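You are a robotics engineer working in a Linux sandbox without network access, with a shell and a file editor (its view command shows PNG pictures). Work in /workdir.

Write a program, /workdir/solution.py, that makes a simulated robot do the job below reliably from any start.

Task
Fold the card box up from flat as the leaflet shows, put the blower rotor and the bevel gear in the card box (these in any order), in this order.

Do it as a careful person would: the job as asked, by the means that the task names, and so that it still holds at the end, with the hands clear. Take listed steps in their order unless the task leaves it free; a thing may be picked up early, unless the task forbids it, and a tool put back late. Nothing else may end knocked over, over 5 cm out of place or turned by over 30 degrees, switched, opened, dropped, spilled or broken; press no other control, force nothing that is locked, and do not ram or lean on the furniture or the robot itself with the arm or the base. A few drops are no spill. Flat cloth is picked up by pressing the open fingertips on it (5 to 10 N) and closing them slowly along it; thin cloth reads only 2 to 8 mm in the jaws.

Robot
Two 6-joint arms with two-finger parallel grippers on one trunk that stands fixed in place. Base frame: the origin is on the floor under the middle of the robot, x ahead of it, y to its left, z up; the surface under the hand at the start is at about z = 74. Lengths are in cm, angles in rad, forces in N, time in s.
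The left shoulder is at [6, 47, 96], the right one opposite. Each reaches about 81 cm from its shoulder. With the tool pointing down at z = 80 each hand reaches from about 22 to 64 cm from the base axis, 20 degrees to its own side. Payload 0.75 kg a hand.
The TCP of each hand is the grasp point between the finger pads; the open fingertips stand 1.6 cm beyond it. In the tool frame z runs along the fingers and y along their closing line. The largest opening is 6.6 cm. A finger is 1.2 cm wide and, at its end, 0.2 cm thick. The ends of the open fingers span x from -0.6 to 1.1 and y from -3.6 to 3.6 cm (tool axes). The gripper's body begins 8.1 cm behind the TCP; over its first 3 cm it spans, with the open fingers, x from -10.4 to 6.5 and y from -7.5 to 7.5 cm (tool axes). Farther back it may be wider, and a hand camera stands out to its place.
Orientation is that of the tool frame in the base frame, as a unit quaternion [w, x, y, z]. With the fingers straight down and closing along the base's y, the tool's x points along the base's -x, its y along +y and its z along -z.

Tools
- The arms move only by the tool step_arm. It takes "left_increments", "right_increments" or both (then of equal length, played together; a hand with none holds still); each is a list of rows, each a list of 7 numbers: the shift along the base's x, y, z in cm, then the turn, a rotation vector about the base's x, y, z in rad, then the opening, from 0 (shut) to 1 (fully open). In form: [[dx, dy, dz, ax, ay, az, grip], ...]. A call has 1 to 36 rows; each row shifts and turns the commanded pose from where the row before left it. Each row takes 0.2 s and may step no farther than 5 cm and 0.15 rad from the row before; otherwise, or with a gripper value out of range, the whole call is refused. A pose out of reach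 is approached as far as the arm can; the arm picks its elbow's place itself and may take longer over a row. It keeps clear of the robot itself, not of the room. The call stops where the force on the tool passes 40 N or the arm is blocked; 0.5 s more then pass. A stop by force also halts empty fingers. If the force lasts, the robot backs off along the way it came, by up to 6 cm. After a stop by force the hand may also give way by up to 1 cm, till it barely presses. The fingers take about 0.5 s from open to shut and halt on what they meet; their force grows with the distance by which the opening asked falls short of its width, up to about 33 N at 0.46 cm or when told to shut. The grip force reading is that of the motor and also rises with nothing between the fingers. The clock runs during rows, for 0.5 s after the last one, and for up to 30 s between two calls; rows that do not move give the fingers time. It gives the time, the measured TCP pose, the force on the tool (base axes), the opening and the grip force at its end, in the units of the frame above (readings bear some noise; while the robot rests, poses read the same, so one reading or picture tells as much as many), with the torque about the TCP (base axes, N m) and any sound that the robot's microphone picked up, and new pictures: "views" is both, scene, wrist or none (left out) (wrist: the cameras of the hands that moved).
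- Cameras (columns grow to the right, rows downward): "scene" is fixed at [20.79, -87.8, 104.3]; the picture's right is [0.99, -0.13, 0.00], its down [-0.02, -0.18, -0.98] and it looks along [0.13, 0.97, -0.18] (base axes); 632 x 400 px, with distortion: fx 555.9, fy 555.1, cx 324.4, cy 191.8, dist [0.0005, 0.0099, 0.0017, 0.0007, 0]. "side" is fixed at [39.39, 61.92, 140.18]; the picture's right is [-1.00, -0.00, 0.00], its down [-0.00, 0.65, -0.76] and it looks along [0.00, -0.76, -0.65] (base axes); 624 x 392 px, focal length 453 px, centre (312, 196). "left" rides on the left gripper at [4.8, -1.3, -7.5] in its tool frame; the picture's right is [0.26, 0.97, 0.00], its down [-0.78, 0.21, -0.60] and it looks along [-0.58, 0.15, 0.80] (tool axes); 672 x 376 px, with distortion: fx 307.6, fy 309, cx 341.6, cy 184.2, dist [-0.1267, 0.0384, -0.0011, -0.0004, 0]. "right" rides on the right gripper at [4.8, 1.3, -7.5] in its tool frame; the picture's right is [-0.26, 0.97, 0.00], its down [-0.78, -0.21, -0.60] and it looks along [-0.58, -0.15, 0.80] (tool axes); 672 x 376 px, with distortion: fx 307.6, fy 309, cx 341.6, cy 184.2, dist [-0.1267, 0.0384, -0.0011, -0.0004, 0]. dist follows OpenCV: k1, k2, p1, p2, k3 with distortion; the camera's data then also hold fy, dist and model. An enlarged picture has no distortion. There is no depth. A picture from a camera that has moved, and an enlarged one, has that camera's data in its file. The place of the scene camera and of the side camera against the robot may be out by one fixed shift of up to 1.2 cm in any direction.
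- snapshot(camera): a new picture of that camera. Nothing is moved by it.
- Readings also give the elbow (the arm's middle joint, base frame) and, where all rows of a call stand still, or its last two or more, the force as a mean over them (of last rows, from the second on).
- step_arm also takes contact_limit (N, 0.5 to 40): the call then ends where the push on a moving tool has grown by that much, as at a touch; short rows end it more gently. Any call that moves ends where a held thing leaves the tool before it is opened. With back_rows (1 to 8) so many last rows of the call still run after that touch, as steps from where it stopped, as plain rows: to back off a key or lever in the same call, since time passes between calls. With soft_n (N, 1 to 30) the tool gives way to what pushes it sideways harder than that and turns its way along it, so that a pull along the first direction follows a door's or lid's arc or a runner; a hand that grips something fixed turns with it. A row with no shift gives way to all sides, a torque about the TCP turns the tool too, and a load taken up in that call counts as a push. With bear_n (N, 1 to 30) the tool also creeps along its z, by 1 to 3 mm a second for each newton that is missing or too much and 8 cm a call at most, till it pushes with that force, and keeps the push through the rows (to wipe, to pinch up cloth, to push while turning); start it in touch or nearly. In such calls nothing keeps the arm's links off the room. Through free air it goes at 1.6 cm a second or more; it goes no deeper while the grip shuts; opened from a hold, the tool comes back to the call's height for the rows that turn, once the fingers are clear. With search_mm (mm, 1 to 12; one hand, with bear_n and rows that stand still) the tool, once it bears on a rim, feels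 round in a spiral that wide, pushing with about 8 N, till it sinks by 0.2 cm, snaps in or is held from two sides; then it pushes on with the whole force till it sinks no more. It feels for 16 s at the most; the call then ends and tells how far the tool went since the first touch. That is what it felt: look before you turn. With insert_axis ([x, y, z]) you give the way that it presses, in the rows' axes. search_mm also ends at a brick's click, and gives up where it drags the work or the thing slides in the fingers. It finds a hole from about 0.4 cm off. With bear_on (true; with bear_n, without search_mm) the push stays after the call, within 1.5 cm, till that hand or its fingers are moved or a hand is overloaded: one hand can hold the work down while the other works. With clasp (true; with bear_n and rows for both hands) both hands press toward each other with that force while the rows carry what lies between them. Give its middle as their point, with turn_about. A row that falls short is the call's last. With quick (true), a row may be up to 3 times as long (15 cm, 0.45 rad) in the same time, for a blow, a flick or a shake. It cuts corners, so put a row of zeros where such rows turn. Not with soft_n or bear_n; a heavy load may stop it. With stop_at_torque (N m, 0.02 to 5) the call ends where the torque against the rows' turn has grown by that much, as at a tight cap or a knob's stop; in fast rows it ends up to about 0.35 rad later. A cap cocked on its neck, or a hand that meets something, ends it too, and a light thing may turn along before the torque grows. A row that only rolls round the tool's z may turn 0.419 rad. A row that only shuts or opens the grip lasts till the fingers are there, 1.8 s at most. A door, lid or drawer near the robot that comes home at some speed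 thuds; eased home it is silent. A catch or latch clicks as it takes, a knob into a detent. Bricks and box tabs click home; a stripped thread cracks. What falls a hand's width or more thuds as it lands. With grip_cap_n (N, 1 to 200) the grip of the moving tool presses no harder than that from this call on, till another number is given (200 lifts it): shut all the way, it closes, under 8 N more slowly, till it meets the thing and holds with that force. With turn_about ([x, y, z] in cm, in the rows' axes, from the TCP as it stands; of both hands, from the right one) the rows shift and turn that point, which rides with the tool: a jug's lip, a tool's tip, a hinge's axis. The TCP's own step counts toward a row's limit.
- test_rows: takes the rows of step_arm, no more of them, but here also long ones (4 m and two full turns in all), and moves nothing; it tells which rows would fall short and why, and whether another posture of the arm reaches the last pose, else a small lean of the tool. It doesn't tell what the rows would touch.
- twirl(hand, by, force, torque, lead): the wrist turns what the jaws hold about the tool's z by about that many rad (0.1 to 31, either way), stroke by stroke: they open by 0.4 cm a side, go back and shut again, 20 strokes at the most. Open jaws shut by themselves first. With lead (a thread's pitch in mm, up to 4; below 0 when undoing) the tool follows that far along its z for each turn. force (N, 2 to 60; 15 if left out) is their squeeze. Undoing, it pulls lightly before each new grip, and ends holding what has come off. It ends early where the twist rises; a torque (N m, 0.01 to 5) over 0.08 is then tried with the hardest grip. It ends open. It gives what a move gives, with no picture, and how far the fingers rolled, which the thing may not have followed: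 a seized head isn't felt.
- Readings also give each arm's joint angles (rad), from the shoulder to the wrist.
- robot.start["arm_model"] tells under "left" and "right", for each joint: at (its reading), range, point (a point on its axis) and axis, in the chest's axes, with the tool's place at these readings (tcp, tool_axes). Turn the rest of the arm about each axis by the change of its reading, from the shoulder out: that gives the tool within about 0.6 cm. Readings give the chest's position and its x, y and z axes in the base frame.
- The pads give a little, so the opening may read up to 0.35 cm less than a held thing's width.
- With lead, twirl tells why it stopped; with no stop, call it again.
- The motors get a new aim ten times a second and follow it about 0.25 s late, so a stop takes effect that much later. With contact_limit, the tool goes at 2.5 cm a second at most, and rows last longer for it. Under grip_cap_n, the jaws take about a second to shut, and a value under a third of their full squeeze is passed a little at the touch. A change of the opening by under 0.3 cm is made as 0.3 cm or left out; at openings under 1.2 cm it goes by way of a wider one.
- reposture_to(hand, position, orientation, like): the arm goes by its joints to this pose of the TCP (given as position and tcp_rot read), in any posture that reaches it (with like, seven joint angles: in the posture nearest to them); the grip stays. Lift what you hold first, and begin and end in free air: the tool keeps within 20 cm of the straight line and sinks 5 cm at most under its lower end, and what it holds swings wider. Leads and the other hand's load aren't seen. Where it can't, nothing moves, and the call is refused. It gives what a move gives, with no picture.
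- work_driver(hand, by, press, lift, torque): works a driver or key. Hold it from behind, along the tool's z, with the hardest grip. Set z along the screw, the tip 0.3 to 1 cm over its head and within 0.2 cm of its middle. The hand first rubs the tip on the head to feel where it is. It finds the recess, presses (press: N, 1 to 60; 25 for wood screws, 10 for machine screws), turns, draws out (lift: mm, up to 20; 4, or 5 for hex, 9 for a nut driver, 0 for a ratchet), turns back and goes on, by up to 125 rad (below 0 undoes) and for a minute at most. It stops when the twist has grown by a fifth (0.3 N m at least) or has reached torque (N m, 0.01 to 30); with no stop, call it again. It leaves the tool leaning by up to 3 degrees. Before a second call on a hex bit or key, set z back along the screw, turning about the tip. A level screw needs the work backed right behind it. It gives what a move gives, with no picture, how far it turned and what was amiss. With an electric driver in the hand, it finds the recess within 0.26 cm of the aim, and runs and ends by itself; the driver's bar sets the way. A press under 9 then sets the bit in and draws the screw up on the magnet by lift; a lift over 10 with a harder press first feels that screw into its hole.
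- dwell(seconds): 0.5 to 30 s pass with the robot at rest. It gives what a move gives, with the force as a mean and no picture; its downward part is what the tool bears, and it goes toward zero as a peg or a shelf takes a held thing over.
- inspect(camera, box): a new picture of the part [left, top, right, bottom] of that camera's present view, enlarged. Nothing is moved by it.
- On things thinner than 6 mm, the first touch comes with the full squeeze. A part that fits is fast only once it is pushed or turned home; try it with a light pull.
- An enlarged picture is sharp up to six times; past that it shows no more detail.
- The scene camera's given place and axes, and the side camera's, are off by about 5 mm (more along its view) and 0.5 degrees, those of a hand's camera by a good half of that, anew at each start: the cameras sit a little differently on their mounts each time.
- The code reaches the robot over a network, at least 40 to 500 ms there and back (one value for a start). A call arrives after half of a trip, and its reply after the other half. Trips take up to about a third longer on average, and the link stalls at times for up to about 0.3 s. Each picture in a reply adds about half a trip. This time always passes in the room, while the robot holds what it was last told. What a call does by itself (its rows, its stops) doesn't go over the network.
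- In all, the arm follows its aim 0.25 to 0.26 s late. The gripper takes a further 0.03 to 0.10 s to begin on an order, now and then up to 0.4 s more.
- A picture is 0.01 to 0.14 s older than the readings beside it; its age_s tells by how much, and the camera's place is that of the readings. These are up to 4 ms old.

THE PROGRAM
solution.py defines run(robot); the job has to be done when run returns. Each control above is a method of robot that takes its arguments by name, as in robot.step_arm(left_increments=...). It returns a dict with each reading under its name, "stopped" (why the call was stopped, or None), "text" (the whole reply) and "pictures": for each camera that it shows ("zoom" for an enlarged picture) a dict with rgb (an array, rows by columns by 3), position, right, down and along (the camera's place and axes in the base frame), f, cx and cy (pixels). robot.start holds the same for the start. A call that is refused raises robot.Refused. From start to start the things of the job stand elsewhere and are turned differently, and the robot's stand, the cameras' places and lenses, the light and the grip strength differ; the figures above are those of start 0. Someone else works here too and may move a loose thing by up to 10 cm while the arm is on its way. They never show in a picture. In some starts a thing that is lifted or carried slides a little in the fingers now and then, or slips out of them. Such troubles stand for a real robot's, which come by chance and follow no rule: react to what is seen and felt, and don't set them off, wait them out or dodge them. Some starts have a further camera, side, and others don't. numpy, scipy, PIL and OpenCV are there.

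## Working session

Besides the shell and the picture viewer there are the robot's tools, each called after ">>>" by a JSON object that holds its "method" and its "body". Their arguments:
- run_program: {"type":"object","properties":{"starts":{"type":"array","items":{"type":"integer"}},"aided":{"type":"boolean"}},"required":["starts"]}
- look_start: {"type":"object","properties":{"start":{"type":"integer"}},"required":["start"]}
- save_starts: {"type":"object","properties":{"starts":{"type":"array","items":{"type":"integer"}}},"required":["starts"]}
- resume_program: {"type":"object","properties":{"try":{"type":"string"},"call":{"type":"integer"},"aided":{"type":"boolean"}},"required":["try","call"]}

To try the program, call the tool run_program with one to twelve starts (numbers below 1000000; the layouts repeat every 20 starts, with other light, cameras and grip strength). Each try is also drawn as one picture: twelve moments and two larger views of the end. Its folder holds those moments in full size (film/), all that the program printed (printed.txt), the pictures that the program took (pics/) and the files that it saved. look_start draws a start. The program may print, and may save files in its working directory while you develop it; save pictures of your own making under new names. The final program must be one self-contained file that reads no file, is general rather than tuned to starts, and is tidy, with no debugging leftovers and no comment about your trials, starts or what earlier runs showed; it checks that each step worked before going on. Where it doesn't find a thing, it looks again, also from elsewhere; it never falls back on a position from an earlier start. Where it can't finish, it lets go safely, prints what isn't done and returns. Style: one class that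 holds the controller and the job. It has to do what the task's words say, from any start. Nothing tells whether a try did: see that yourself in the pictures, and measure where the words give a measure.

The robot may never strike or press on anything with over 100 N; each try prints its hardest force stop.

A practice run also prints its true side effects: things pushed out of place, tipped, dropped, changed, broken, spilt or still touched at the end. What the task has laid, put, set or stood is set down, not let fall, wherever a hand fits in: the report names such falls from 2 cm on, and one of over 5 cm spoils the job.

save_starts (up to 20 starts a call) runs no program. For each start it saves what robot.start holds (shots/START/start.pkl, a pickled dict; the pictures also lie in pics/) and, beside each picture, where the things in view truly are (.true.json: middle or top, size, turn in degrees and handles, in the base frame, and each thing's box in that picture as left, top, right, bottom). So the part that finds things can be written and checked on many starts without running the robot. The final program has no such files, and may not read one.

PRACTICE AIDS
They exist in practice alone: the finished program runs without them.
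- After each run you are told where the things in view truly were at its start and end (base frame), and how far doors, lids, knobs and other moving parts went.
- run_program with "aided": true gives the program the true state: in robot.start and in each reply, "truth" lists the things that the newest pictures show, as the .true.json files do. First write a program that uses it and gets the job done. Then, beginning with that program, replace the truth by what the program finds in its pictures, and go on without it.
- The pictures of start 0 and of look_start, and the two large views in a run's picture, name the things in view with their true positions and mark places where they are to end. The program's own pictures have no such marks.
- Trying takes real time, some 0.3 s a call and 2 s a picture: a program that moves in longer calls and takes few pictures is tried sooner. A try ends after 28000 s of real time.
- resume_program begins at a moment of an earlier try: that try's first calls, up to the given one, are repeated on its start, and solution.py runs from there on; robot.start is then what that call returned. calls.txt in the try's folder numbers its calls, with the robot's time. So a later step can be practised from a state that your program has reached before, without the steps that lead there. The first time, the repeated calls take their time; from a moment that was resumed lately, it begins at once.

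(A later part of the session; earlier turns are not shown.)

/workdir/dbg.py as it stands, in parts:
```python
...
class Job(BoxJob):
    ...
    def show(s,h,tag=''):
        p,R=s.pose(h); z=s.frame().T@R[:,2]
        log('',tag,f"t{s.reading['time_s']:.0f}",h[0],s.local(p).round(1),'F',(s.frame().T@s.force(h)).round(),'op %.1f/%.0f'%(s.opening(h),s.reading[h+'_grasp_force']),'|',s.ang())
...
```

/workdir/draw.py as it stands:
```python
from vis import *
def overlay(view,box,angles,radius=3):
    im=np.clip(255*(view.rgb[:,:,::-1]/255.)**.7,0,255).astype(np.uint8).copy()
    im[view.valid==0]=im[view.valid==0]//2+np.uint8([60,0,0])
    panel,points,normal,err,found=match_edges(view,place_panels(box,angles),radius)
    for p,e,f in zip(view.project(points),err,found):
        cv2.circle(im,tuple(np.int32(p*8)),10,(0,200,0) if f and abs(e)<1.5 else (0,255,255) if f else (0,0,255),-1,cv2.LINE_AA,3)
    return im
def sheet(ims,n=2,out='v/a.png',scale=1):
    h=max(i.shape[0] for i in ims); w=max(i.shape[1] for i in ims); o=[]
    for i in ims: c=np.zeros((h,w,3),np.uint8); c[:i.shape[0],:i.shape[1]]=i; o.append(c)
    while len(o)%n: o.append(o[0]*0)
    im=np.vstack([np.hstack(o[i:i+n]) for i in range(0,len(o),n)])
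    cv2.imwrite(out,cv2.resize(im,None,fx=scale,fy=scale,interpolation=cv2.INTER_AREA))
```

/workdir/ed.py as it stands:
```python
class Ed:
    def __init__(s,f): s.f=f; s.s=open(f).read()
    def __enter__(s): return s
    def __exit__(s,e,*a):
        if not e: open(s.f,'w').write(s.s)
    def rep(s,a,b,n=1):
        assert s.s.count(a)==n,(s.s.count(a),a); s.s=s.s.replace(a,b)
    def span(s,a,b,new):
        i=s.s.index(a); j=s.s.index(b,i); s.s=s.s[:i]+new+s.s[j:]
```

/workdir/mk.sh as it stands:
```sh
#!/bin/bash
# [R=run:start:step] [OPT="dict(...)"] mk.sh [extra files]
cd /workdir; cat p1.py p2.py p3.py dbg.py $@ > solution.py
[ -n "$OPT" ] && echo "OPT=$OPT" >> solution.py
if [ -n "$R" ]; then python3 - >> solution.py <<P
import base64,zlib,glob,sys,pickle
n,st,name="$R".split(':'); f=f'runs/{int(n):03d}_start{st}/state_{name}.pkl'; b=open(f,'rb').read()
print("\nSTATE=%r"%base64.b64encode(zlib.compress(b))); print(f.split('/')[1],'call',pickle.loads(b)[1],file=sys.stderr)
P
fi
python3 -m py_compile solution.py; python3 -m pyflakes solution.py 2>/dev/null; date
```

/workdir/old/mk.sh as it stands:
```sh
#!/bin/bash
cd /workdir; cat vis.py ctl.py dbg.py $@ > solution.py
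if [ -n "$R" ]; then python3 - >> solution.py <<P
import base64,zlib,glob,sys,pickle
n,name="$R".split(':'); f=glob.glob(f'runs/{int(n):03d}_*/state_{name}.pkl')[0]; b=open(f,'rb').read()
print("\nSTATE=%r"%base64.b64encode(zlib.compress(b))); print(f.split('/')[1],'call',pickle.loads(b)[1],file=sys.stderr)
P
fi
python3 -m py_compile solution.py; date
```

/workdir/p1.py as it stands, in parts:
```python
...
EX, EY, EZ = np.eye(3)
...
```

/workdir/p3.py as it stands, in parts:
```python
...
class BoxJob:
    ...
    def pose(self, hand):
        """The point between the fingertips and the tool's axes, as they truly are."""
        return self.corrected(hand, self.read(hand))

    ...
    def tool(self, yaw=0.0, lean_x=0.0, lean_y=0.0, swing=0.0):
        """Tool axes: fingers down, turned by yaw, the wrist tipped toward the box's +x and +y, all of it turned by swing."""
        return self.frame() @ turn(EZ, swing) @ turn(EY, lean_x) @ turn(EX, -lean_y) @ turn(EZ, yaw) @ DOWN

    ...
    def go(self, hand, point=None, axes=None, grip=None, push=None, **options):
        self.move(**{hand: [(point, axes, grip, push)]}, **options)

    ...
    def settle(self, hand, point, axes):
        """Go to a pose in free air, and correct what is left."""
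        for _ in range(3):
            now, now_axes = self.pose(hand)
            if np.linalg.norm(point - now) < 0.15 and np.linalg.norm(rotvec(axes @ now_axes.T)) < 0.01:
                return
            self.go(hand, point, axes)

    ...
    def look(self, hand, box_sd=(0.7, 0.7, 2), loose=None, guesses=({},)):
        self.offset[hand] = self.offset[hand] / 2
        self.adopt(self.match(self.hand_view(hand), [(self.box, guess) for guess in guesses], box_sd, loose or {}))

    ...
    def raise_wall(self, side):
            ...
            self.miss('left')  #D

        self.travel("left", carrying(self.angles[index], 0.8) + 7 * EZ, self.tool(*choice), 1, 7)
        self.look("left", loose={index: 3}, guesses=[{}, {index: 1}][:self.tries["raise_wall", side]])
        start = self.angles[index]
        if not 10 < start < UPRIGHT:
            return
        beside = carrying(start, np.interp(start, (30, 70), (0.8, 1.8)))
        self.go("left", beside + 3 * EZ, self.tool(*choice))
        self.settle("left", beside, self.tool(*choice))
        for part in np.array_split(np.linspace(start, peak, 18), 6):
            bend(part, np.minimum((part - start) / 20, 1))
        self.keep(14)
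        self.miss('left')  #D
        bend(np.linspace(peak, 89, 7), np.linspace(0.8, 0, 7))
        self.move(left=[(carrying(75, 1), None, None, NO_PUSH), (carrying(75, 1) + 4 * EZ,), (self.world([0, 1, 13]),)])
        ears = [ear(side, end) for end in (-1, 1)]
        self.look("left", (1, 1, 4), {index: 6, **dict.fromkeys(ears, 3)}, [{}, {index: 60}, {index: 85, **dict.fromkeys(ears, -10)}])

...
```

```bash
cd /workdir; sed -n '/^STEP 6/,$p' runs/088_start21/log.txt | cut -c1-210 | head -150
```

```text
STEP 6 straighten 39.0 call 84 t143 | B84 rf0 rb-1 lb-1 box[31.3 24.2  5. ] t0
 axes left (90, 1, 18)
 look17 l 7+51/117 box [-0.9  0.1 -3.8] dz 0.22 w [-5.7  2.4  0.8] B82 lb1
 pinched t154 l [6.7 3.3 3.3] F [-4.  1.  4.] op 0.2/33 | B90 rf0 rb-1 lb-1 box[31.7 24.9  6. ] t0
 carried t157 l [6.7 3.3 3.1] F [-0.  0.  6.] op 0.2/33 | B90 rf0 lf1 rb-1 lb-1 Lo1 box[39.7 19.5  4. ] t0
 look18 l 14+35/100 box [-0.5  0.1 -2.5] dz 0.11 w [-6.3  2.5  0.8] B82 lb1
STEP 7 open_wall -1 call 94 t162 | B84 rf0 lf1 rb-1 lb-1 Lo1 box[39.7 19.5  4. ] t0
 hover right (-0.5, -13.5) 28
 look19 r 18+55/87 box [-0.3  0.1 -0.6] dz 0.14 w [ 2.4  1.5 -2.5] B82 lb1
 hold [  0.     0.   -28.21] t174 r [ -0.4 -13.9   0.4] F [ 9. 12. 24.] op 6.6/0 | B84 rf0 lf1 rb-1 lb-1 Lo1 box[39.3 19.1  4. ] t0
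 axes left (77, -7, 8)
 look20 l 12+133/137 box [ 0.9 -0.7 -2. ] dz 0.17 w [-4.1  3.8  1. ] B82 lb1
 down 0.09 t181 l [-10.2 -10.    0.6] F [ 1. -2. 13.] op 6.5/0 | B84 rf0 lf1 rb-1 lb-1 Lo1 box[39.3 19.   5. ] t0
   m[-0.5 0.0 -0.0] [-6 4 10] [-9.7 -10.2 0.6] H[-0.4 -0.7 0.0] [0 -1 25] [-0.5 -13.7 0.4] B84 rf0 lf1 rb-1 lb-1 Lo0 box[39.3 18.9  4. ] t0
   m[-0.5 -0.0 -0.0] [-11 4 14] [-9.7 -10.2 0.6] H[-0.3 -0.8 0.0] [2 -3 25] [-0.5 -13.8 0.4] B84 rf0 lf1 rb-1 lb-1 Lo0 box[39.3 18.9  4. ] t0
   m[-0.5 -0.0 -0.0] [-18 9 12] [-9.7 -10.3 0.6] H[-0.3 -0.8 0.0] [17 10 27] [-0.5 -13.8 0.4] B84 rf0 lf1 rb-1 lb-1 Lo0 box[39.3 18.9  4. ] t0
   m[-0.5 -0.1 -0.0] [-19 13 10] [-9.7 -10.2 0.6] H[-0.3 -0.8 0.0] [18 11 24] [-0.5 -13.7 0.4] B84 rf0 lf1 rb-1 lb-1 Lo0 box[39.3 18.8  4. ] t0
   m[-0.5 -0.1 -0.0] [-21 16 9] [-9.7 -10.2 0.6] H[-0.3 -0.8 0.0] [18 11 25] [-0.5 -13.7 0.4] B84 rf0 lf1 rb-1 lb-1 Lo0 box[39.3 18.8  4. ] t0
   m[-0.5 -0.2 -0.2] [-19 10 -1] [-9.7 -10.3 0.6] H[-0.3 -0.8 0.0] [21 11 24] [-0.5 -13.7 0.4] B84 rf0 lf1 rb-1 lb-1 Lo0 box[39.3 18.8  4. ] t0
   m[-0.5 -0.2 -0.5] [-16 5 -4] [-9.7 -10.3 0.6] H[-0.3 -0.8 0.0] [17 7 25] [-0.5 -13.7 0.4] F0 B84 rf0 lf1 rb-1 lb-1 Lo0 box[39.3 18.8  4. ] t0
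   m[-0.5 -0.2 -0.7] [-17 6 -6] [-9.8 -10.2 0.9] H[-0.3 -0.9 0.0] [17 7 25] [-0.5 -13.6 0.4] F3 B84 rf0 lf1 rb-1 lb-1 Lo0 box[39.4 18.7  4. ] t0
   m[-0.6 -0.3 -0.6] [-19 7 -6] [-9.7 -10.3 1.5] H[-0.3 -0.9 0.0] [19 10 25] [-0.5 -13.7 0.4] F8 B84 rf0 lf1 rb-1 lb-1 Lo0 box[39.4 18.7  4. ] t0
   m[-0.7 -0.3 -0.7] [-17 6 -6] [-9.6 -10.4 2.1] H[-0.3 -0.9 0.0] [19 10 25] [-0.5 -13.7 0.4] F13 B84 rf1 lf1 rb-1 lb-1 Ro2 Lo0 box[39.4 18.7  4. ] t2
   m[-0.8 -0.4 -0.7] [-17 7 -4] [-9.5 -10.4 2.6] H[-0.3 -0.9 0.0] [20 11 24] [-0.5 -13.7 0.4] F19 B84 rf1 lf1 rb-1 lb-1 Ro2 Lo0 box[39.4 18.7  4. ] t2
   m[-0.8 -0.4 -0.6] [-17 7 -3] [-9.2 -10.4 3.3] H[-0.3 -0.9 0.0] [12 2 24] [-0.5 -13.7 0.4] F25 B84 rf1 lf1 rb-1 lb-1 Ro2 Lo0 box[39.4 18.7  4. ] t2
   m[-0.8 -0.4 -0.5] [-15 6 -1] [-8.8 -10.4 4.0] H[-0.3 -0.9 0.0] [17 9 24] [-0.5 -13.7 0.4] F32 B84 rf1 lf1 rb-1 lb-1 Ro2 Lo0 box[39.4 18.7  4. ] t2
   m[-0.6 -0.3 -0.2] [-16 6 2] [-8.2 -10.4 4.8] H[-0.3 -0.9 0.0] [13 6 27] [-0.5 -13.7 0.4] F41 B84 rf1 lf1 rb-1 lb-1 Ro2 Lo0 box[39.4 18.7  4. ] t2
   m[-0.4 -0.3 0.1] [-13 6 3] [-7.6 -10.3 5.5] H[-0.3 -0.9 0.0] [8 0 26] [-0.6 -13.6 0.4] F50 B84 rf1 lf1 rb-1 lb-1 Ro2 Lo0 box[39.5 18.6  4. ] t2
   m[-0.2 -0.3 0.2] [-10 6 4] [-6.8 -10.3 6.0] H[-0.2 -0.9 0.0] [5 -0 26] [-0.6 -13.6 0.4] F58 B84 rf1 lf1 rb-1 lb-1 Ro2 Lo0 box[39.5 18.6  4. ] t2
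 look21 l 10+122/88 9+127/89 9+128/89 box [ 1.3 -0.8 -2.8] dz 0.20 w [-3.8  3.   1.1] F15 B82 lb1
STEP 8 straighten 39.0 call 126 t199 | F26 B84 rf1 lf1 rb-1 lb-1 box[39.5 18.6  4. ] t0
 axes left (90, 1, 18)
 look22 l 13+70/125 box [-0.5  0.1 -3.2] dz -0.04 w [-4.9  1.9  1.2] F16 B83 lb1
 pinched t211 l [7.1 3.3 3.2] F [-4.  1.  2.] op 0.2/33 | F26 B90 rf1 lf1 rb-1 lb-1 box[40.7 19.2  3. ] t0
 carried t212 l [7.1 3.3 3.2] F [-3.  2.  9.] op 0.2/33 | F26 B90 rf1 lf1 rb-1 lb-1 box[40.8 19.2  3. ] t0
 look23 l 18+36/93 box [-0.6  0.2 -2.2] dz 0.14 w [-6.   2.5  1.1] F16 B83 lb1
STEP 9 raise_wall -1 call 135 t216 | F26 B84 rf1 lf1 rb-1 lb-1 box[40.8 19.2  3. ] t0
 hover right (1.2, -9.2) 34
 look24 r 13+82/74 box [-0.5  0.1  0.1] dz 0.01 w [ 1.8  0.9 -2.6] F16 B83 lb1
 hold [  0.     0.   -17.43] t228 r [ 0.7 -9.6  0.3] F [-5. -8. 23.] op 0.0/24 | F26 B84 rf1 lf1 rb-1 lb-1 box[40.6 19.   3. ] t0
 axes left (90, -11.0, 12)
 look25 l 9+178/71 box [ 0.7 -0.8 -2.8] dz 0.26 w [-4.4  1.4  1.4] F20 B83 lb1
   m[1.4 -0.8 0.6] [-1 0 -3] [-6.1 -3.8 3.8] H[-0.6 -0.4 -0.0] [5 1 20] [0.5 -9.2 0.3] F16 B84 rf1 lf1 rb-1 lb-1 box[40.6 19.   3. ] t0
   m[1.6 -0.7 0.9] [0 0 -3] [-4.0 -3.8 5.8] H[-0.6 -0.4 -0.0] [2 -4 26] [0.4 -9.2 0.3] F16 B84 rf1 lf1 rb-1 lb-1 box[40.6 19.   3. ] t0
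   m[1.9 -0.7 0.8] [-5 4 0] [-1.9 -3.8 6.5] H[-0.8 -0.5 -0.0] [4 -6 24] [0.4 -9.2 0.3] F16 B84 rf1 lf1 rb-1 lb-1 box[40.5 18.9  3. ] t0
   m[1.5 -0.4 0.5] [-5 4 2] [-0.3 -3.6 6.1] H[-0.8 -0.5 -0.0] [5 -3 26] [0.5 -9.2 0.3] F16 B84 rf1 lf1 rb-1 lb-1 box[40.4 18.9  3. ] t0
   m[1.1 -0.0 0.2] [-5 4 1] [1.1 -3.4 5.1] H[-0.8 -0.5 -0.0] [1 -6 25] [0.5 -9.2 0.3] F16 B84 rf1 lf1 rb-1 lb-1 box[40.4 18.9  3. ] t0
   m[0.5 0.2 -0.3] [-4 3 2] [1.8 -3.1 3.1] H[-0.8 -0.5 -0.0] [1 -4 26] [0.5 -9.2 0.3] F16 B84 rf1 lf1 rb-1 lb-1 box[40.4 18.9  3. ] t0
   m[0.7 0.1 -0.2] [-2 1 1] [2.0 -3.2 3.1] H[-0.8 -0.5 -0.0] [0 -5 27] [0.5 -9.2 0.3] F16 B84 rf1 lf1 rb-1 lb-1 box[40.4 18.9  3. ] t0
   m[0.1 -0.1 0.1] [4 -4 -3] [-3.0 -3.2 5.9] H[-0.8 -0.4 -0.0] [-6 -9 26] [0.5 -9.2 0.3] F16 B84 rf1 lf1 rb-1 lb-1 box[40.4 18.9  3. ] t0
 look26 l 10+70/112 19+80/101 125+80/86 box [ 0.3 -0.3 -2. ] dz 0.23 w [-5.2  2.   1.4] F16 B83 lf1 lb1
STEP 10 straighten 39.0 call 159 t263 | F16 B84 rf1 lf1 rb-1 lb-1 box[40.4 18.9  3. ] t0
 axes left (90, 1, 18)
 look27 l 13+48/121 box [-0.5 -0.1 -1.4] dz 0.24 w [-5.9  2.1  1.5] F16 B84 lf1 lb1
 pinched t273 l [7.  2.9 3.4] F [-6.  3.  2.] op 0.2/33 | F16 B90 rf1 lf1 rb-1 lb-1 box[41.5 19.7  3. ] t0
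 carried t274 l [7.1 3.  3.4] F [-2.  1. 10.] op 0.2/33 | F16 B90 rf1 lf1 rb-1 lb-1 box[41.7 19.7  3. ] t0
 look28 l 16+37/92 box [-0.5  0.1 -1.7] dz 0.21 w [-6.3  2.3  1.4] F16 B84 lf1 lb1
STEP 11 straighten 39.0 call 168 t279 | F16 B84 rf1 lf1 rb-1 lb-1 box[41.7 19.7  3. ] t0
 axes left (90, 1, 18)
 look29 l 13+33/116 box [-0.5 -0.1 -2.1] dz 0.23 w [-5.8  2.   1.4] F16 B84 lf1 lb1
 pinched t285 l [6.9 3.3 3.3] F [-5.  3.  3.] op 0.2/33 | F16 B90 rf1 lf1 rb-1 lb-1 box[42.1 19.5  4. ] t0
 carried t288 l [7.  3.5 3.3] F [ 4. -0.  2.] op 0.2/32 | F16 B91 rf1 lf1 rb-1 lb-1 box[40.1 19.7  3. ] t0
 look30 l 17+40/96 box [-0.4  0.1 -1.6] dz 0.25 w [-6.3  2.   1.4] F16 B84 lf1 lb1
STEP 12 raise_wall -1 call 177 t292 | F16 B84 rf0 lf1 rb-1 lb-1 box[40.1 19.7  3. ] t0
 hover right (1.2, -9.2) 34
 look31 r 12+78/82 box [-0.5  0.3  0.4] dz 0.19 w [ 2.4  1.6 -2.8] F16 B84 lf1 lb1
 hold [  0.   0. -14.] t302 r [ 1.3 -9.6  0.5] F [ -8. -11.  23.] op 0.0/25 | F16 B84 rf0 lf1 rb-1 lb-1 box[39.9 19.4  3. ] t0
 axes left (90, -11.0, 12)
 look32 l 11+164/67 7+180/80 box [ 0.7  0.2 -2.2] dz 0.29 w [-3.6  0.9  1.6] F3 B84 lf1 lb1
STEP 13 open_wall -1 call 186 t305 | F16 B84 rf0 lf1 rb-1 lb-1 box[39.9 19.4  3. ] t0
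 hover right (-0.5, -13.5) 28
 look33 r 18+60/57 box [ 0.  -0.2  0.3] dz -0.07 w [ 0.5 -0.5 -2.9] F3 B84 lf1 lb1
 hold [  0.     0.   -19.39] t320 r [ -0.5 -14.1   0.2] F [-1.  0. 24.] op 6.5/0 | F17 B84 rf0 lf1 rb-1 lb-1 box[40.4 20.   3. ] t0
 axes left (77, -7, 8)
 look34 l 12+103/96 12+110/98 box [ 0.9 -0.5 -1.4] dz 0.05 w [-4.3  1.9  1.7] F3 B84 lf1 lb1
 down -0.26 t327 l [-10.3  -9.9   0.3] F [ 2. -4. 10.] op 6.5/0 | F16 B84 rf0 lf1 rb-1 lb-1 box[40.4 20.   3. ] t0
   m[-0.6 0.1 -0.0] [-8 8 14] [-9.7 -10.2 0.3] H[-0.1 -0.4 0.0] [-6 -11 27] [-0.4 -14.4 0.2] F16 B84 rf0 lf1 rb-1 lb-1 box[40.4 20.   3. ] t0
   m[-0.6 0.1 -0.0] [-13 8 19] [-9.7 -10.2 0.3] H[-0.1 -0.4 0.1] [-5 -13 25] [-0.4 -14.4 0.2] F16 B84 rf0 lf1 rb-1 lb-1 box[40.4 20.   3. ] t0
   m[-0.6 -0.0 0.0] [-19 15 22] [-9.7 -10.3 0.3] H[-0.1 -0.4 0.0] [10 1 24] [-0.4 -14.4 0.2] F16 B84 rf0 lf1 rb-1 lb-1 box[40.4 20.   3. ] t0
   m[-0.1 -0.2 0.1] [-18 14 15] [-9.2 -10.5 0.4] H[-0.1 -0.4 0.1] [12 0 24] [-0.4 -14.4 0.2] F17 B84 rf0 lf1 rb-1 lb-1 box[40.4 20.   3. ] t0
   m[-0.1 -0.2 0.1] [-19 14 13] [-9.2 -10.6 0.4] H[-0.1 -0.4 0.1] [11 2 22] [-0.4 -14.4 0.2] F17 B84 rf0 lf1 rb-1 lb-1 box[40.4 20.   3. ] t0
   m[-0.1 -0.3 -0.2] [-16 8 2] [-9.2 -10.5 0.4] H[-0.1 -0.4 0.1] [16 6 24] [-0.4 -14.3 0.2] F17 B84 rf0 lf1 rb-1 lb-1 box[40.4 19.9  3. ] t0
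   m[0.0 -0.4 -0.1] [-16 7 1] [-9.3 -10.5 0.7] H[-0.1 -0.5 0.0] [17 10 23] [-0.6 -14.4 0.2] F20 B84 rf0 lf1 rb-1 lb-1 box[40.4 19.9  4. ] t0
   m[0.2 -0.5 0.0] [-16 10 2] [-9.0 -10.5 1.3] H[-0.0 -0.5 0.0] [11 3 27] [-0.5 -14.3 0.2] F25 B84 rf0 lf1 rb-1 lb-1 box[40.3 19.8  4. ] t0
   m[0.4 -0.6 0.2] [-16 10 3] [-8.6 -10.6 2.0] H[-0.0 -0.5 0.0] [15 5 25] [-0.5 -14.3 0.2] F32 B84 rf0 lf1 rb-1 lb-1 Ro1 box[40.3 19.8  4. ] t1
   m[1.5 -0.9 0.6] [-9 2 -1] [-7.3 -11.0 3.0] H[-0.0 -0.5 0.0] [18 10 24] [-0.5 -14.3 0.2] F50 B84 rf0 lf1 rb-1 lb-1 box[40.3 19.8  4. ] t0
   m[1.8 -0.8 0.4] [-5 -1 -5] [-6.9 -10.9 3.4] H[-0.1 -0.5 0.0] [17 9 26] [-0.6 -14.3 0.2] F55 B84 rf0 lf1 rb-1 lb-1 box[40.4 19.8  4. ] t0
   m[1.9 -0.3 0.1] [-4 -2 -7] [-6.4 -10.8 3.7] H[-0.2 -0.4 0.1] [5 -4 25] [-0.5 -14.4 0.2] F59 B84 rf0 lf1 rb-1 lb-1 box[40.7 20.   2. ] t0
   m[1.6 -0.1 -0.1] [-3 -1 -8] [-6.3 -10.6 4.0] H[-0.2 -0.4 0.1] [11 4 25] [-0.5 -14.4 0.2] F61 B84 rf0 lf1 rb-1 lb-1 box[40.7 20.   2. ] t0
   m[1.3 -0.0 -0.3] [-4 -1 -7] [-6.2 -10.5 4.4] H[-0.2 -0.4 0.0] [3 -4 25] [-0.5 -14.4 0.2] F62 B84 rf0 lf1 rb-1 lb-1 box[40.7 20.   2. ] t0
   m[1.2 0.0 -0.3] [-3 0 -7] [-5.8 -10.5 4.8] H[-0.2 -0.4 0.0] [9 3 25] [-0.5 -14.4 0.2] F66 B84 rf0 lf1 rb-1 lb-1 box[40.7 20.   2. ] t0
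   m[0.9 0.1 -0.5] [-4 0 -7] [-5.6 -10.4 5.0] H[-0.2 -0.4 0.0] [6 -1 24] [-0.5 -14.4 0.2] F68 B84 rf0 lf1 rb-1 lb-1 Rt0 box[40.7 20.   2. ] t0
 look35 l 8+115/71 8+119/71 9+124/69 box [ 1.1 -0.6 -2. ] dz 0.10 w [-3.9  2.1  1.8] F28 B84 lf1 lb1
STEP 14 straighten 39.0 call 218 t345 | F34 B84 rf0 lf1 rb-1 lb-1 Rt0 box[40.7 20.   2. ] t0
 axes left (90, 1, 18)
 look36 l 15+52/118 box [-0.4 -0.  -1.8] dz 0.12 w [-5.4  1.9  1.8] F28 B84 lf1 lb1
 pinched t356 l [6.9 3.5 2.9] F [-6.  2.  2.] op 0.2/33 | F34 B90 rf0 lf1 rb-1 lb-1 Rt0 box[41.8 20.3  3. ] t0
 carried t359 l [6.6 3.5 3. ] F [ 8. -4.  2.] op 0.2/33 | F34 B90 rf0 lf1 rb-1 lb-1 Rt0 box[39.7 19.5  3. ] t0
 look37 l 15+42/97 box [-0.2  0.1 -0.8] dz 0.25 w [-6.3  2.   1.7] F28 B84 lf1 lb1
STEP 15 raise_wall -1 call 228 t363 | F34 B84 rf0 lf1 rb-1 lb-1 Rt0 box[39.7 19.5  3. ] t0
 hover right (1.2, -9.2) 34
 look38 r 13+67/74 box [-0.3  0.2 -0. ] dz 0.14 w [ 2.2  0.9 -3. ] F28 B84 lf1 lb1
 hold [  0.     0.   -17.64] t375 r [ 0.9 -9.8  0.4] F [-2. -3. 25.] op 0.0/26 | F34 B84 rf0 lf1 rb-1 lb-1 Rt0 box[39.6 19.2  3. ] t0
 axes left (90, -11.0, 12)
 look39 l 8+153/77 25+163/48 box [ 0.5 -0.7 -1.7] dz 0.28 w [-4.5  1.6  2. ] F31 B84 lf1 lb1
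   m[1.2 -0.5 0.5] [-0 1 -4] [-5.7 -3.6 4.4] H[-0.3 -0.4 0.0] [-2 -5 21] [0.8 -9.3 0.4] F26 B84 rf0 lf1 rb-1 lb-1 Rt0 box[39.6 19.2  3. ] t0
   m[1.4 -0.6 0.7] [-3 2 -2] [-3.4 -3.7 5.9] H[-0.4 -0.5 0.0] [1 -5 22] [0.7 -9.4 0.4] F26 B84 rf0 lf1 rb-1 lb-1 Rt0 box[39.4 19.2  4. ] t0
   m[1.8 -0.6 0.9] [-5 3 1] [-1.6 -3.8 6.7] H[-0.4 -0.5 0.0] [9 3 25] [0.7 -9.5 0.4] F26 B84 rf0 lf1 rb-1 lb-1 Rt0 box[39.4 19.2  4. ] t0
   m[1.5 -0.2 0.6] [-5 4 1] [-0.1 -3.5 6.2] H[-0.4 -0.5 0.0] [10 3 26] [0.8 -9.4 0.4] F26 B84 rf0 lf1 rb-1 lb-1 Rt0 box[39.4 19.2  3. ] t0
   m[1.0 0.1 0.3] [-4 4 1] [1.1 -3.2 5.0] H[-0.5 -0.5 0.0] [2 -4 24] [0.8 -9.3 0.4] F26 B84 rf0 lf1 rb-1 lb-1 Rt0 box[39.4 19.1  3. ] t0
   m[0.3 0.4 -0.2] [-4 3 2] [1.5 -2.9 3.2] H[-0.5 -0.5 -0.0] [1 -4 26] [0.6 -9.4 0.4] F26 B84 rf0 lf1 rb-1 lb-1 Rt0 box[39.4 19.1  4. ] t0
   m[0.5 0.3 -0.2] [-2 2 2] [1.9 -3.0 3.2] H[-0.5 -0.5 -0.0] [2 -3 28] [0.8 -9.4 0.4] F26 B84 rf0 lf1 rb-1 lb-1 Rt0 box[39.3 19.1  3. ] t0
   m[0.1 0.1 -0.1] [4 -4 -2] [-3.0 -3.1 5.7] H[-0.5 -0.5 -0.0] [-3 -6 28] [0.8 -9.3 0.4] F26 B84 rf0 lf1 rb-1 lb-1 Rt0 box[39.3 19.1  3. ] t0
 look40 l 9+70/112 15+80/100 141+79/88 box [ 0.4 -0.3 -0.7] dz 0.14 w [-5.  2.  2.] F28 B84 lb1
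STEP 16 raise_wall -1 call 251 t409 | F26 B84 rf0 lf1 rb-1 lb-1 Rt0 box[39.3 19.1  3. ] t0
 hold [  0.    0.  -18.9] t411 r [ 0.6 -9.   0.4] F [-0. -1. 27.] op 0.0/26 | F26 B84 rf0 lf1 rb-1 lb-1 Rt0 box[39.3 19.1  4. ] t0
 axes left (90, -11.0, 12)
 look41 l 6+114/83 17+122/63 box [ 0.4 -0.8 -2.5] dz 0.16 w [-4.1  2.3  2.1] F27 B84 lb1
   m[-0.1 -0.2 0.4] [-16 11 5] [-8.8 -3.1 4.1] H[0.5 -1.0 -0.0] [4 -4 22] [0.6 -9.5 0.4] F32 B84 rf0 lf1 rb-1 lb-1 Rt0 box[40.8 18.8  2. ] t0
   m[2.4 -0.9 2.3] [-4 3 2] [-4.3 -3.4 7.4] H[1.4 -1.7 0.0] [3 -10 25] [0.5 -9.4 0.4] F40 B84 rf0 lf1 rb-1 lb-1 Rt0 box[41.6 18.   3. ] t0
   m[2.7 -0.9 1.5] [-4 4 1] [-1.5 -4.3 7.2] H[1.4 -1.7 0.0] [5 -7 25] [0.5 -9.5 0.4] F35 B84 rf0 lf1 rb-1 lb-1 Rt0 box[41.6 18.1  3. ] t0
   m[2.3 -0.6 1.2] [-5 4 1] [0.1 -4.1 6.8] H[1.3 -1.7 0.0] [3 -10 24] [0.5 -9.4 0.4] F35 B84 rf0 lf1 rb-1 lb-1 Rt0 box[41.5 18.1  3. ] t0
   m[1.8 -0.3 0.8] [-4 4 1] [1.2 -3.8 5.6] H[1.3 -1.7 -0.0] [6 -6 27] [0.5 -9.4 0.4] F35 B84 rf0 lf1 rb-1 lb-1 Rt0 box[41.5 18.1  3. ] t0
   m[1.3 -0.0 0.4] [-5 4 2] [1.9 -3.5 3.8] H[1.3 -1.7 -0.0] [5 -4 27] [0.5 -9.4 0.4] F35 B84 rf0 lf1 rb-1 lb-1 Rt0 box[41.5 18.1  3. ] t0
   m[1.5 -0.1 0.4] [-2 1 1] [2.2 -3.6 3.7] H[1.3 -1.7 -0.0] [5 -4 25] [0.6 -9.4 0.4] F35 B84 rf0 lf0 rb-1 lb-1 Rt0 box[41.4 18.1  3. ] t0
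   m[1.0 -0.2 0.5] [5 -5 -2] [-2.8 -3.6 6.2] H[1.3 -1.6 -0.0] [4 -3 28] [0.6 -9.4 0.4] F35 B84 rf0 lf0 rb-1 lb-1 Rt0 box[41.4 18.1  3. ] t0
 look42 l 10+72/137 13+80/103 131+79/90 box [ 0.4 -0.4 -0.3] dz 0.08 w [-4.9  1.9  2. ] F32 B84 lf2 lb1
STEP 17 straighten 39.0 call 268 t446 | F35 B84 rf0 lf0 rb-1 lb-1 Rt0 box[41.4 18.1  3. ] t0
stop
```

```bash
cd /workdir; cat last.sh; D=runs/088_start21 N=0 ./last.sh 2 1 20 25 39 41
```

```text
#!/bin/bash
# last.sh [cols] [scale] [picture numbers...]
cd /workdir; date; d=${D:-$(ls -d runs/* | tail -1)}; echo $d; cat $d/log.txt | cut -c1-220 | tail -${N:-90}
python3 - $d $@ <<'P'
import sys,glob,cv2,numpy as np
from draw import sheet
d=sys.argv[1]; n=int(sys.argv[2]) if len(sys.argv)>2 else 2; sc=float(sys.argv[3]) if len(sys.argv)>3 else 1
fs=sorted(glob.glob(d+'/fit*.jpg'))
if len(sys.argv)>4: fs=[f for f in fs if int(f[-7:-4]) in map(int,sys.argv[4:])]
ims=[cv2.putText(cv2.imread(f),f[-7:-4],(3,20),0,.7,(255,255,0),2) for f in fs[-12:]]
sheet(ims or [np.zeros((9,9,3),np.uint8)],n,scale=sc)
P
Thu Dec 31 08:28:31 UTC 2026
runs/088_start21
```

View /workdir/v/a.png

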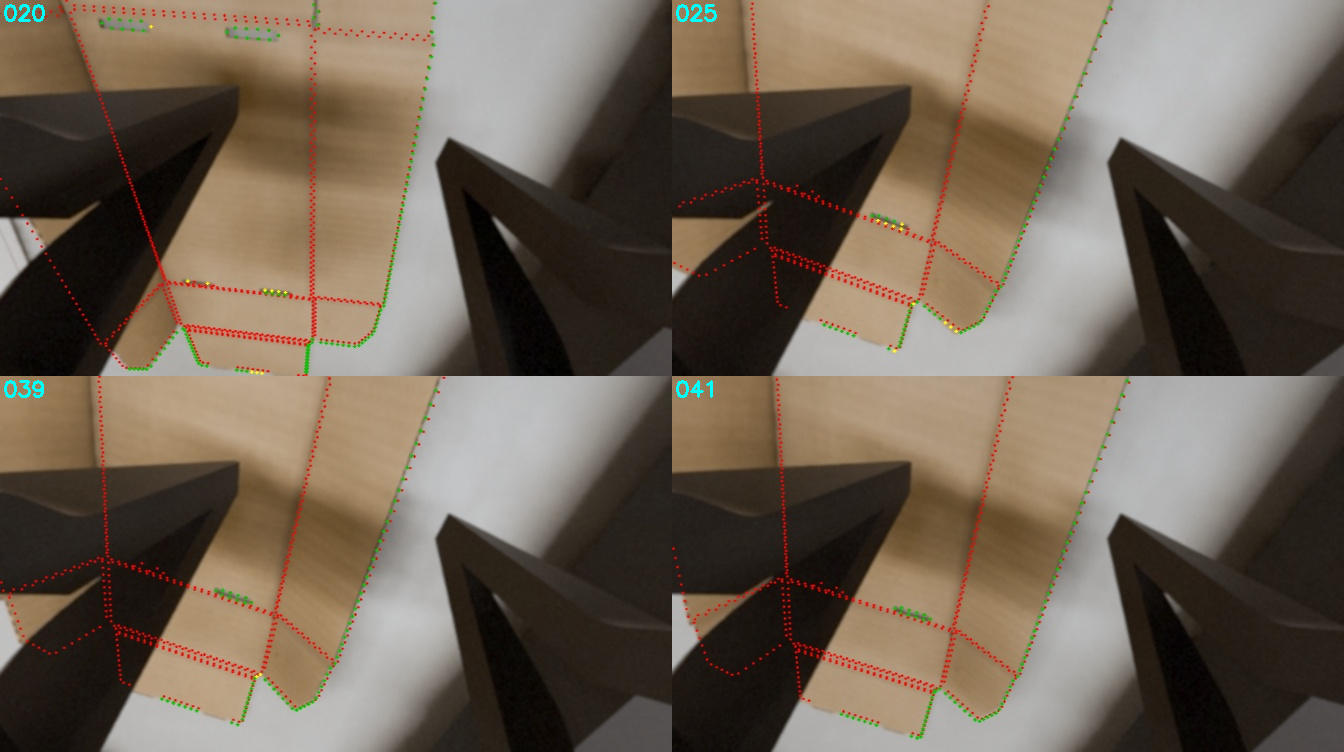

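```bash
cd /workdir; sed -n '136,152p' runs/088_start21/calls.txt | cut -c1-250; python3 - <<'E'
from ed import Ed
with Ed('p3.py') as e:
    e.rep("""        self.go("left", beside + 3 * EZ, self.tool(*choice))
        self.settle("left", beside, self.tool(*choice))
""","""        self.go("left", beside + 3 * EZ, self.tool(*choice))
        self.show('left', 'over %s' % (self.pose('left')[0] - beside)); self.look('left', loose={index: 3})  #D
        self.settle("left", beside, self.tool(*choice))
        self.show('left', 'beside %s' % (self.pose('left')[0] - beside)); self.look('left', loose={index: 3})  #D
""")
E
R=88:21:9 OPT="dict(until='str')" ./mk.sh
```

```text
136 218.7 s step_arm
137 220.9 s step_arm
138 221.2 s snapshot
139 223.2 s step_arm
140 224.4 s step_arm
141 226.0 s step_arm
142 227.0 s step_arm
143 228.0 s step_arm
144 230.8 s step_arm
145 231.1 s snapshot
146 232.6 s step_arm
147 233.8 s step_arm
148 234.7 s step_arm
149 235.7 s step_arm
150 237.1 s step_arm
151 238.5 s step_arm
152 239.9 s step_arm
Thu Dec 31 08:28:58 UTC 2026088_start21 call 135
```

>>> {"method": "resume_program", "body": {"try": "088_start21", "call": 135, "aided": true}}

```text
start 21: the program ran to its end; ended at 264 s after 26 calls; force stops 0; side effects: om box is still touched; picture: runs/089_start21/film.png
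truly, at the start (base frame, cm): card box middle [38.7, 23.0, 74.1], turned -101.0 degrees; blower rotor middle [25.9, -7.7, 75.7], turned -149.0 degrees; card box inside top [39.1, 22.9, 74.3], turned -101.0 degrees; bevel gear middle [30.0, -14.5, 75.6], turned -149.0 degrees; card box right inner wall middle [34.8, 2.4, 74.1], turned to 0.0 degrees (shut 90.0, open 0.0); order tray middle [28.0, -11.1, 74.6], turned -149.0 degrees; card box right wall top middle [35.4, 5.8, 74.1], turned to 0.0 degrees (shut 90.0, open 0.0); card box right front ear middle [26.7, 11.6, 74.1], turned to 0.0 degrees (shut 90.0, open 0.0); card box right outer wall middle [36.1, 9.2, 74.1], turned to 0.0 degrees (shut 90.0, open 0.0); card box left wall top middle [42.1, 40.1, 74.1], turned to 0.0 degrees (shut 90.0, open 0.0); card box left inner wall middle [42.7, 43.5, 74.1], turned to 0.0 degrees (shut 90.0, open 0.0); card box left outer wall middle [41.4, 36.7, 74.1], turned to 0.0 degrees (shut 90.0, open 0.0); card box right back ear middle [45.7, 7.9, 74.1], turned to 0.0 degrees (shut 90.0, open 0.0); card box left back ear middle [50.8, 34.4, 74.1], turned to 0.0 degrees (shut 90.0, open 0.0); card box left front ear middle [31.8, 38.0, 74.1], turned to 0.0 degrees (shut 90.0, open 0.0); card box front wall middle [29.1, 24.8, 74.1], turned to 0.0 degrees (shut 90.0, open 0.0)
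truly, at the end (base frame, cm): card box middle [42.7, 18.1, 74.1], turned -89.0 degrees; blower rotor middle [25.9, -7.7, 75.7], turned -149.0 degrees; card box inside top [43.1, 18.1, 74.3], turned -89.0 degrees; bevel gear middle [30.0, -14.5, 75.6], turned -149.0 degrees; card box right outer wall middle [43.0, 4.1, 74.2], turned to 0.0 degrees (shut 90.0, open 0.0); card box right wall top middle [43.1, 0.6, 74.2], turned to 0.3 degrees (shut 90.0, open 0.0); card box right back ear middle [50.0, 4.8, 77.2], turned to -0.8 degrees (shut 90.0, open 0.0); card box right front ear middle [33.6, 4.4, 75.3], turned to 0.6 degrees (shut 90.0, open 0.0); card box right inner wall middle [43.2, -2.8, 74.2], turned to -0.0 degrees (shut 90.0, open 0.0); card box back wall middle [49.7, 18.3, 77.3], turned to 83.9 degrees (shut 90.0, open 0.0); card box front wall middle [33.1, 17.9, 75.4], turned to 22.3 degrees (shut 90.0, open 0.0); card box left back ear middle [49.4, 31.8, 77.2], turned to -0.8 degrees (shut 90.0, open 0.0); card box left outer wall middle [42.4, 32.1, 74.2], turned to 0.0 degrees (shut 90.0, open 0.0); card box left front ear middle [33.0, 31.4, 75.3], turned to 0.7 degrees (shut 90.0, open 0.0); card box left wall top middle [42.3, 35.6, 74.2], turned to 0.1 degrees (shut 90.0, open 0.0); box leaflet middle [65.3, 14.6, 87.3], turned -97.0 degrees
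truly, parts that move: card box right inner wall turns from 90 (shut) to 0 (open) degrees: 0 at the start, 0 to 0 on the way, -0 at the end; card box right wall top turns from 90 (shut) to 0 (open) degrees: 0 at the start, 0 to 0.3 on the way, 0.3 at the end; card box right front ear turns from 90 (shut) to 0 (open) degrees: 0 at the start, 0 to 1.1 on the way, 0.6 at the end; card box right outer wall turns from 90 (shut) to 0 (open) degrees: 0 at the start, 0 to 2 on the way, 0 at the end; card box left wall top turns from 90 (shut) to 0 (open) degrees: 0 at the start, 0 to 0.1 on the way, 0.1 at the end; card box left inner wall turns from 90 (shut) to 0 (open) degrees: 0 at the start, 0 to 0 on the way, -0 at the end; card box left outer wall turns from 90 (shut) to 0 (open) degrees: 0 at the start, 0 to 0.8 on the way, 0 at the end; card box right back ear turns from 90 (shut) to 0 (open) degrees: 0 at the start, -14.4 to 0 on the way, -0.8 at the end
```

```bash
cd /workdir; cat runs/089_start21/log.txt | cut -c1-200; D=runs/089_start21 N=0 ./last.sh 2 1 25 26 27 28
```

```text
STEP 9 raise_wall -1 call 135 t216 | F26 B84 rf1 lf1 rb-1 lb-1 box[40.8 19.2  3. ] t0
 hover right (1.2, -9.2) 34
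 look24 r 13+82/74 box [-0.4  0.2  0.1] dz 0.01 w [ 1.8  0.9 -2.6] F16 B83 lb1
 hold [  0.     0.   -16.87] t227 r [ 0.7 -9.6  0.3] F [ -8. -11.  23.] op 0.0/23 | F26 B84 rf1 lf1 rb-1 lb-1 box[40.6 18.9  3. ] t0
 axes left (90, -11.0, 12)
 look25 l 9+164/67 16+169/59 box [ 0.6 -0.3 -2.8] dz 0.26 w [-3.8  1.6  1.4] F19 B83 lb1
 over [0.05 0.09 3.09] t232 l [-9.7 -2.4  4.6] F [-0. -0.  2.] op 6.6/0 | F26 B84 rf1 lf1 rb-1 lb-1 box[40.6 18.9  3. ] t0
 look26 l 6+141/53 box [ 0.1 -0.8 -3.3] dz 0.19 w [-3.1  1.2  1.5] F19 B83 lb1
 beside [-0.07  0.1  -0.19] t236 l [-9.3 -2.   1.4] F [-9.  3. -1.] op 6.6/1 | F6 B84 rf1 lf1 rb-1 lb-1 box[41.2 18.9  2. ] t0
 look27 l 5+178/37 box [-0.2 -1.  -3.7] dz 0.18 w [-2.5  1.   1.6] F19 B83 lb1
   m[0.1 -0.3 -0.1] [-18 10 0] [-9.4 -2.6 3.0] H[1.0 -1.4 -0.0] [10 1 23] [0.4 -9.3 0.3] F21 B84 rf1 lf1 rb-1 lb-1 box[42.4 18.2  2. ] t0
   m[2.9 -0.9 1.6] [-2 0 -2] [-4.1 -4.2 6.4] H[1.0 -1.4 0.0] [5 -8 24] [0.2 -9.3 0.3] F22 B84 rf1 lf1 rb-1 lb-1 box[42.8 18.1  1. ] t0
   m[3.1 -0.9 1.5] [-6 4 1] [-1.9 -4.3 7.2] H[1.0 -1.4 0.0] [7 -6 25] [0.2 -9.3 0.3] F22 B84 rf1 lf1 rb-1 lb-1 box[42.8 18.1  1. ] t0
   m[2.9 -0.6 1.2] [-6 4 1] [-0.2 -4.1 6.8] H[1.0 -1.4 0.0] [7 -5 26] [0.2 -9.3 0.3] F22 B84 rf1 lf1 rb-1 lb-1 box[42.8 18.1  1. ] t0
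   m[2.4 -0.1 0.9] [-5 4 2] [1.2 -3.8 5.7] H[1.0 -1.4 0.0] [6 -7 24] [0.3 -9.3 0.3] F22 B84 rf1 lf1 rb-1 lb-1 box[42.7 18.1  1. ] t0
   m[1.7 0.1 0.4] [-4 3 2] [1.9 -3.6 3.8] H[1.0 -1.4 0.0] [3 -6 26] [0.2 -9.3 0.3] F22 B84 rf1 lf1 rb-1 lb-1 box[42.7 18.1  1. ] t0
   m[2.0 -0.0 0.4] [-1 1 2] [2.1 -3.7 3.8] H[1.0 -1.4 0.0] [5 -4 27] [0.2 -9.2 0.3] F22 B84 rf1 lf1 rb-1 lb-1 box[42.7 18.1  1. ] t0
   m[1.5 -0.1 0.7] [5 -4 -3] [-2.8 -3.6 6.5] H[1.0 -1.4 0.0] [2 -4 26] [0.2 -9.2 0.3] F22 B84 rf1 lf1 rb-1 lb-1 box[42.7 18.1  1. ] t0
 look28 l 10+73/117 17+80/105 19+77/97 box [ 0.1 -0.3 -1.3] dz 0.18 w [-5.1  1.9  1.6] F19 B83 lf2 lb1
STEP 10 straighten 39.0 call 161 t264 | F22 B84 rf1 lf1 rb-1 lb-1 box[42.7 18.1  1. ] t0
stop
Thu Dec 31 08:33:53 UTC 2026
runs/089_start21
```

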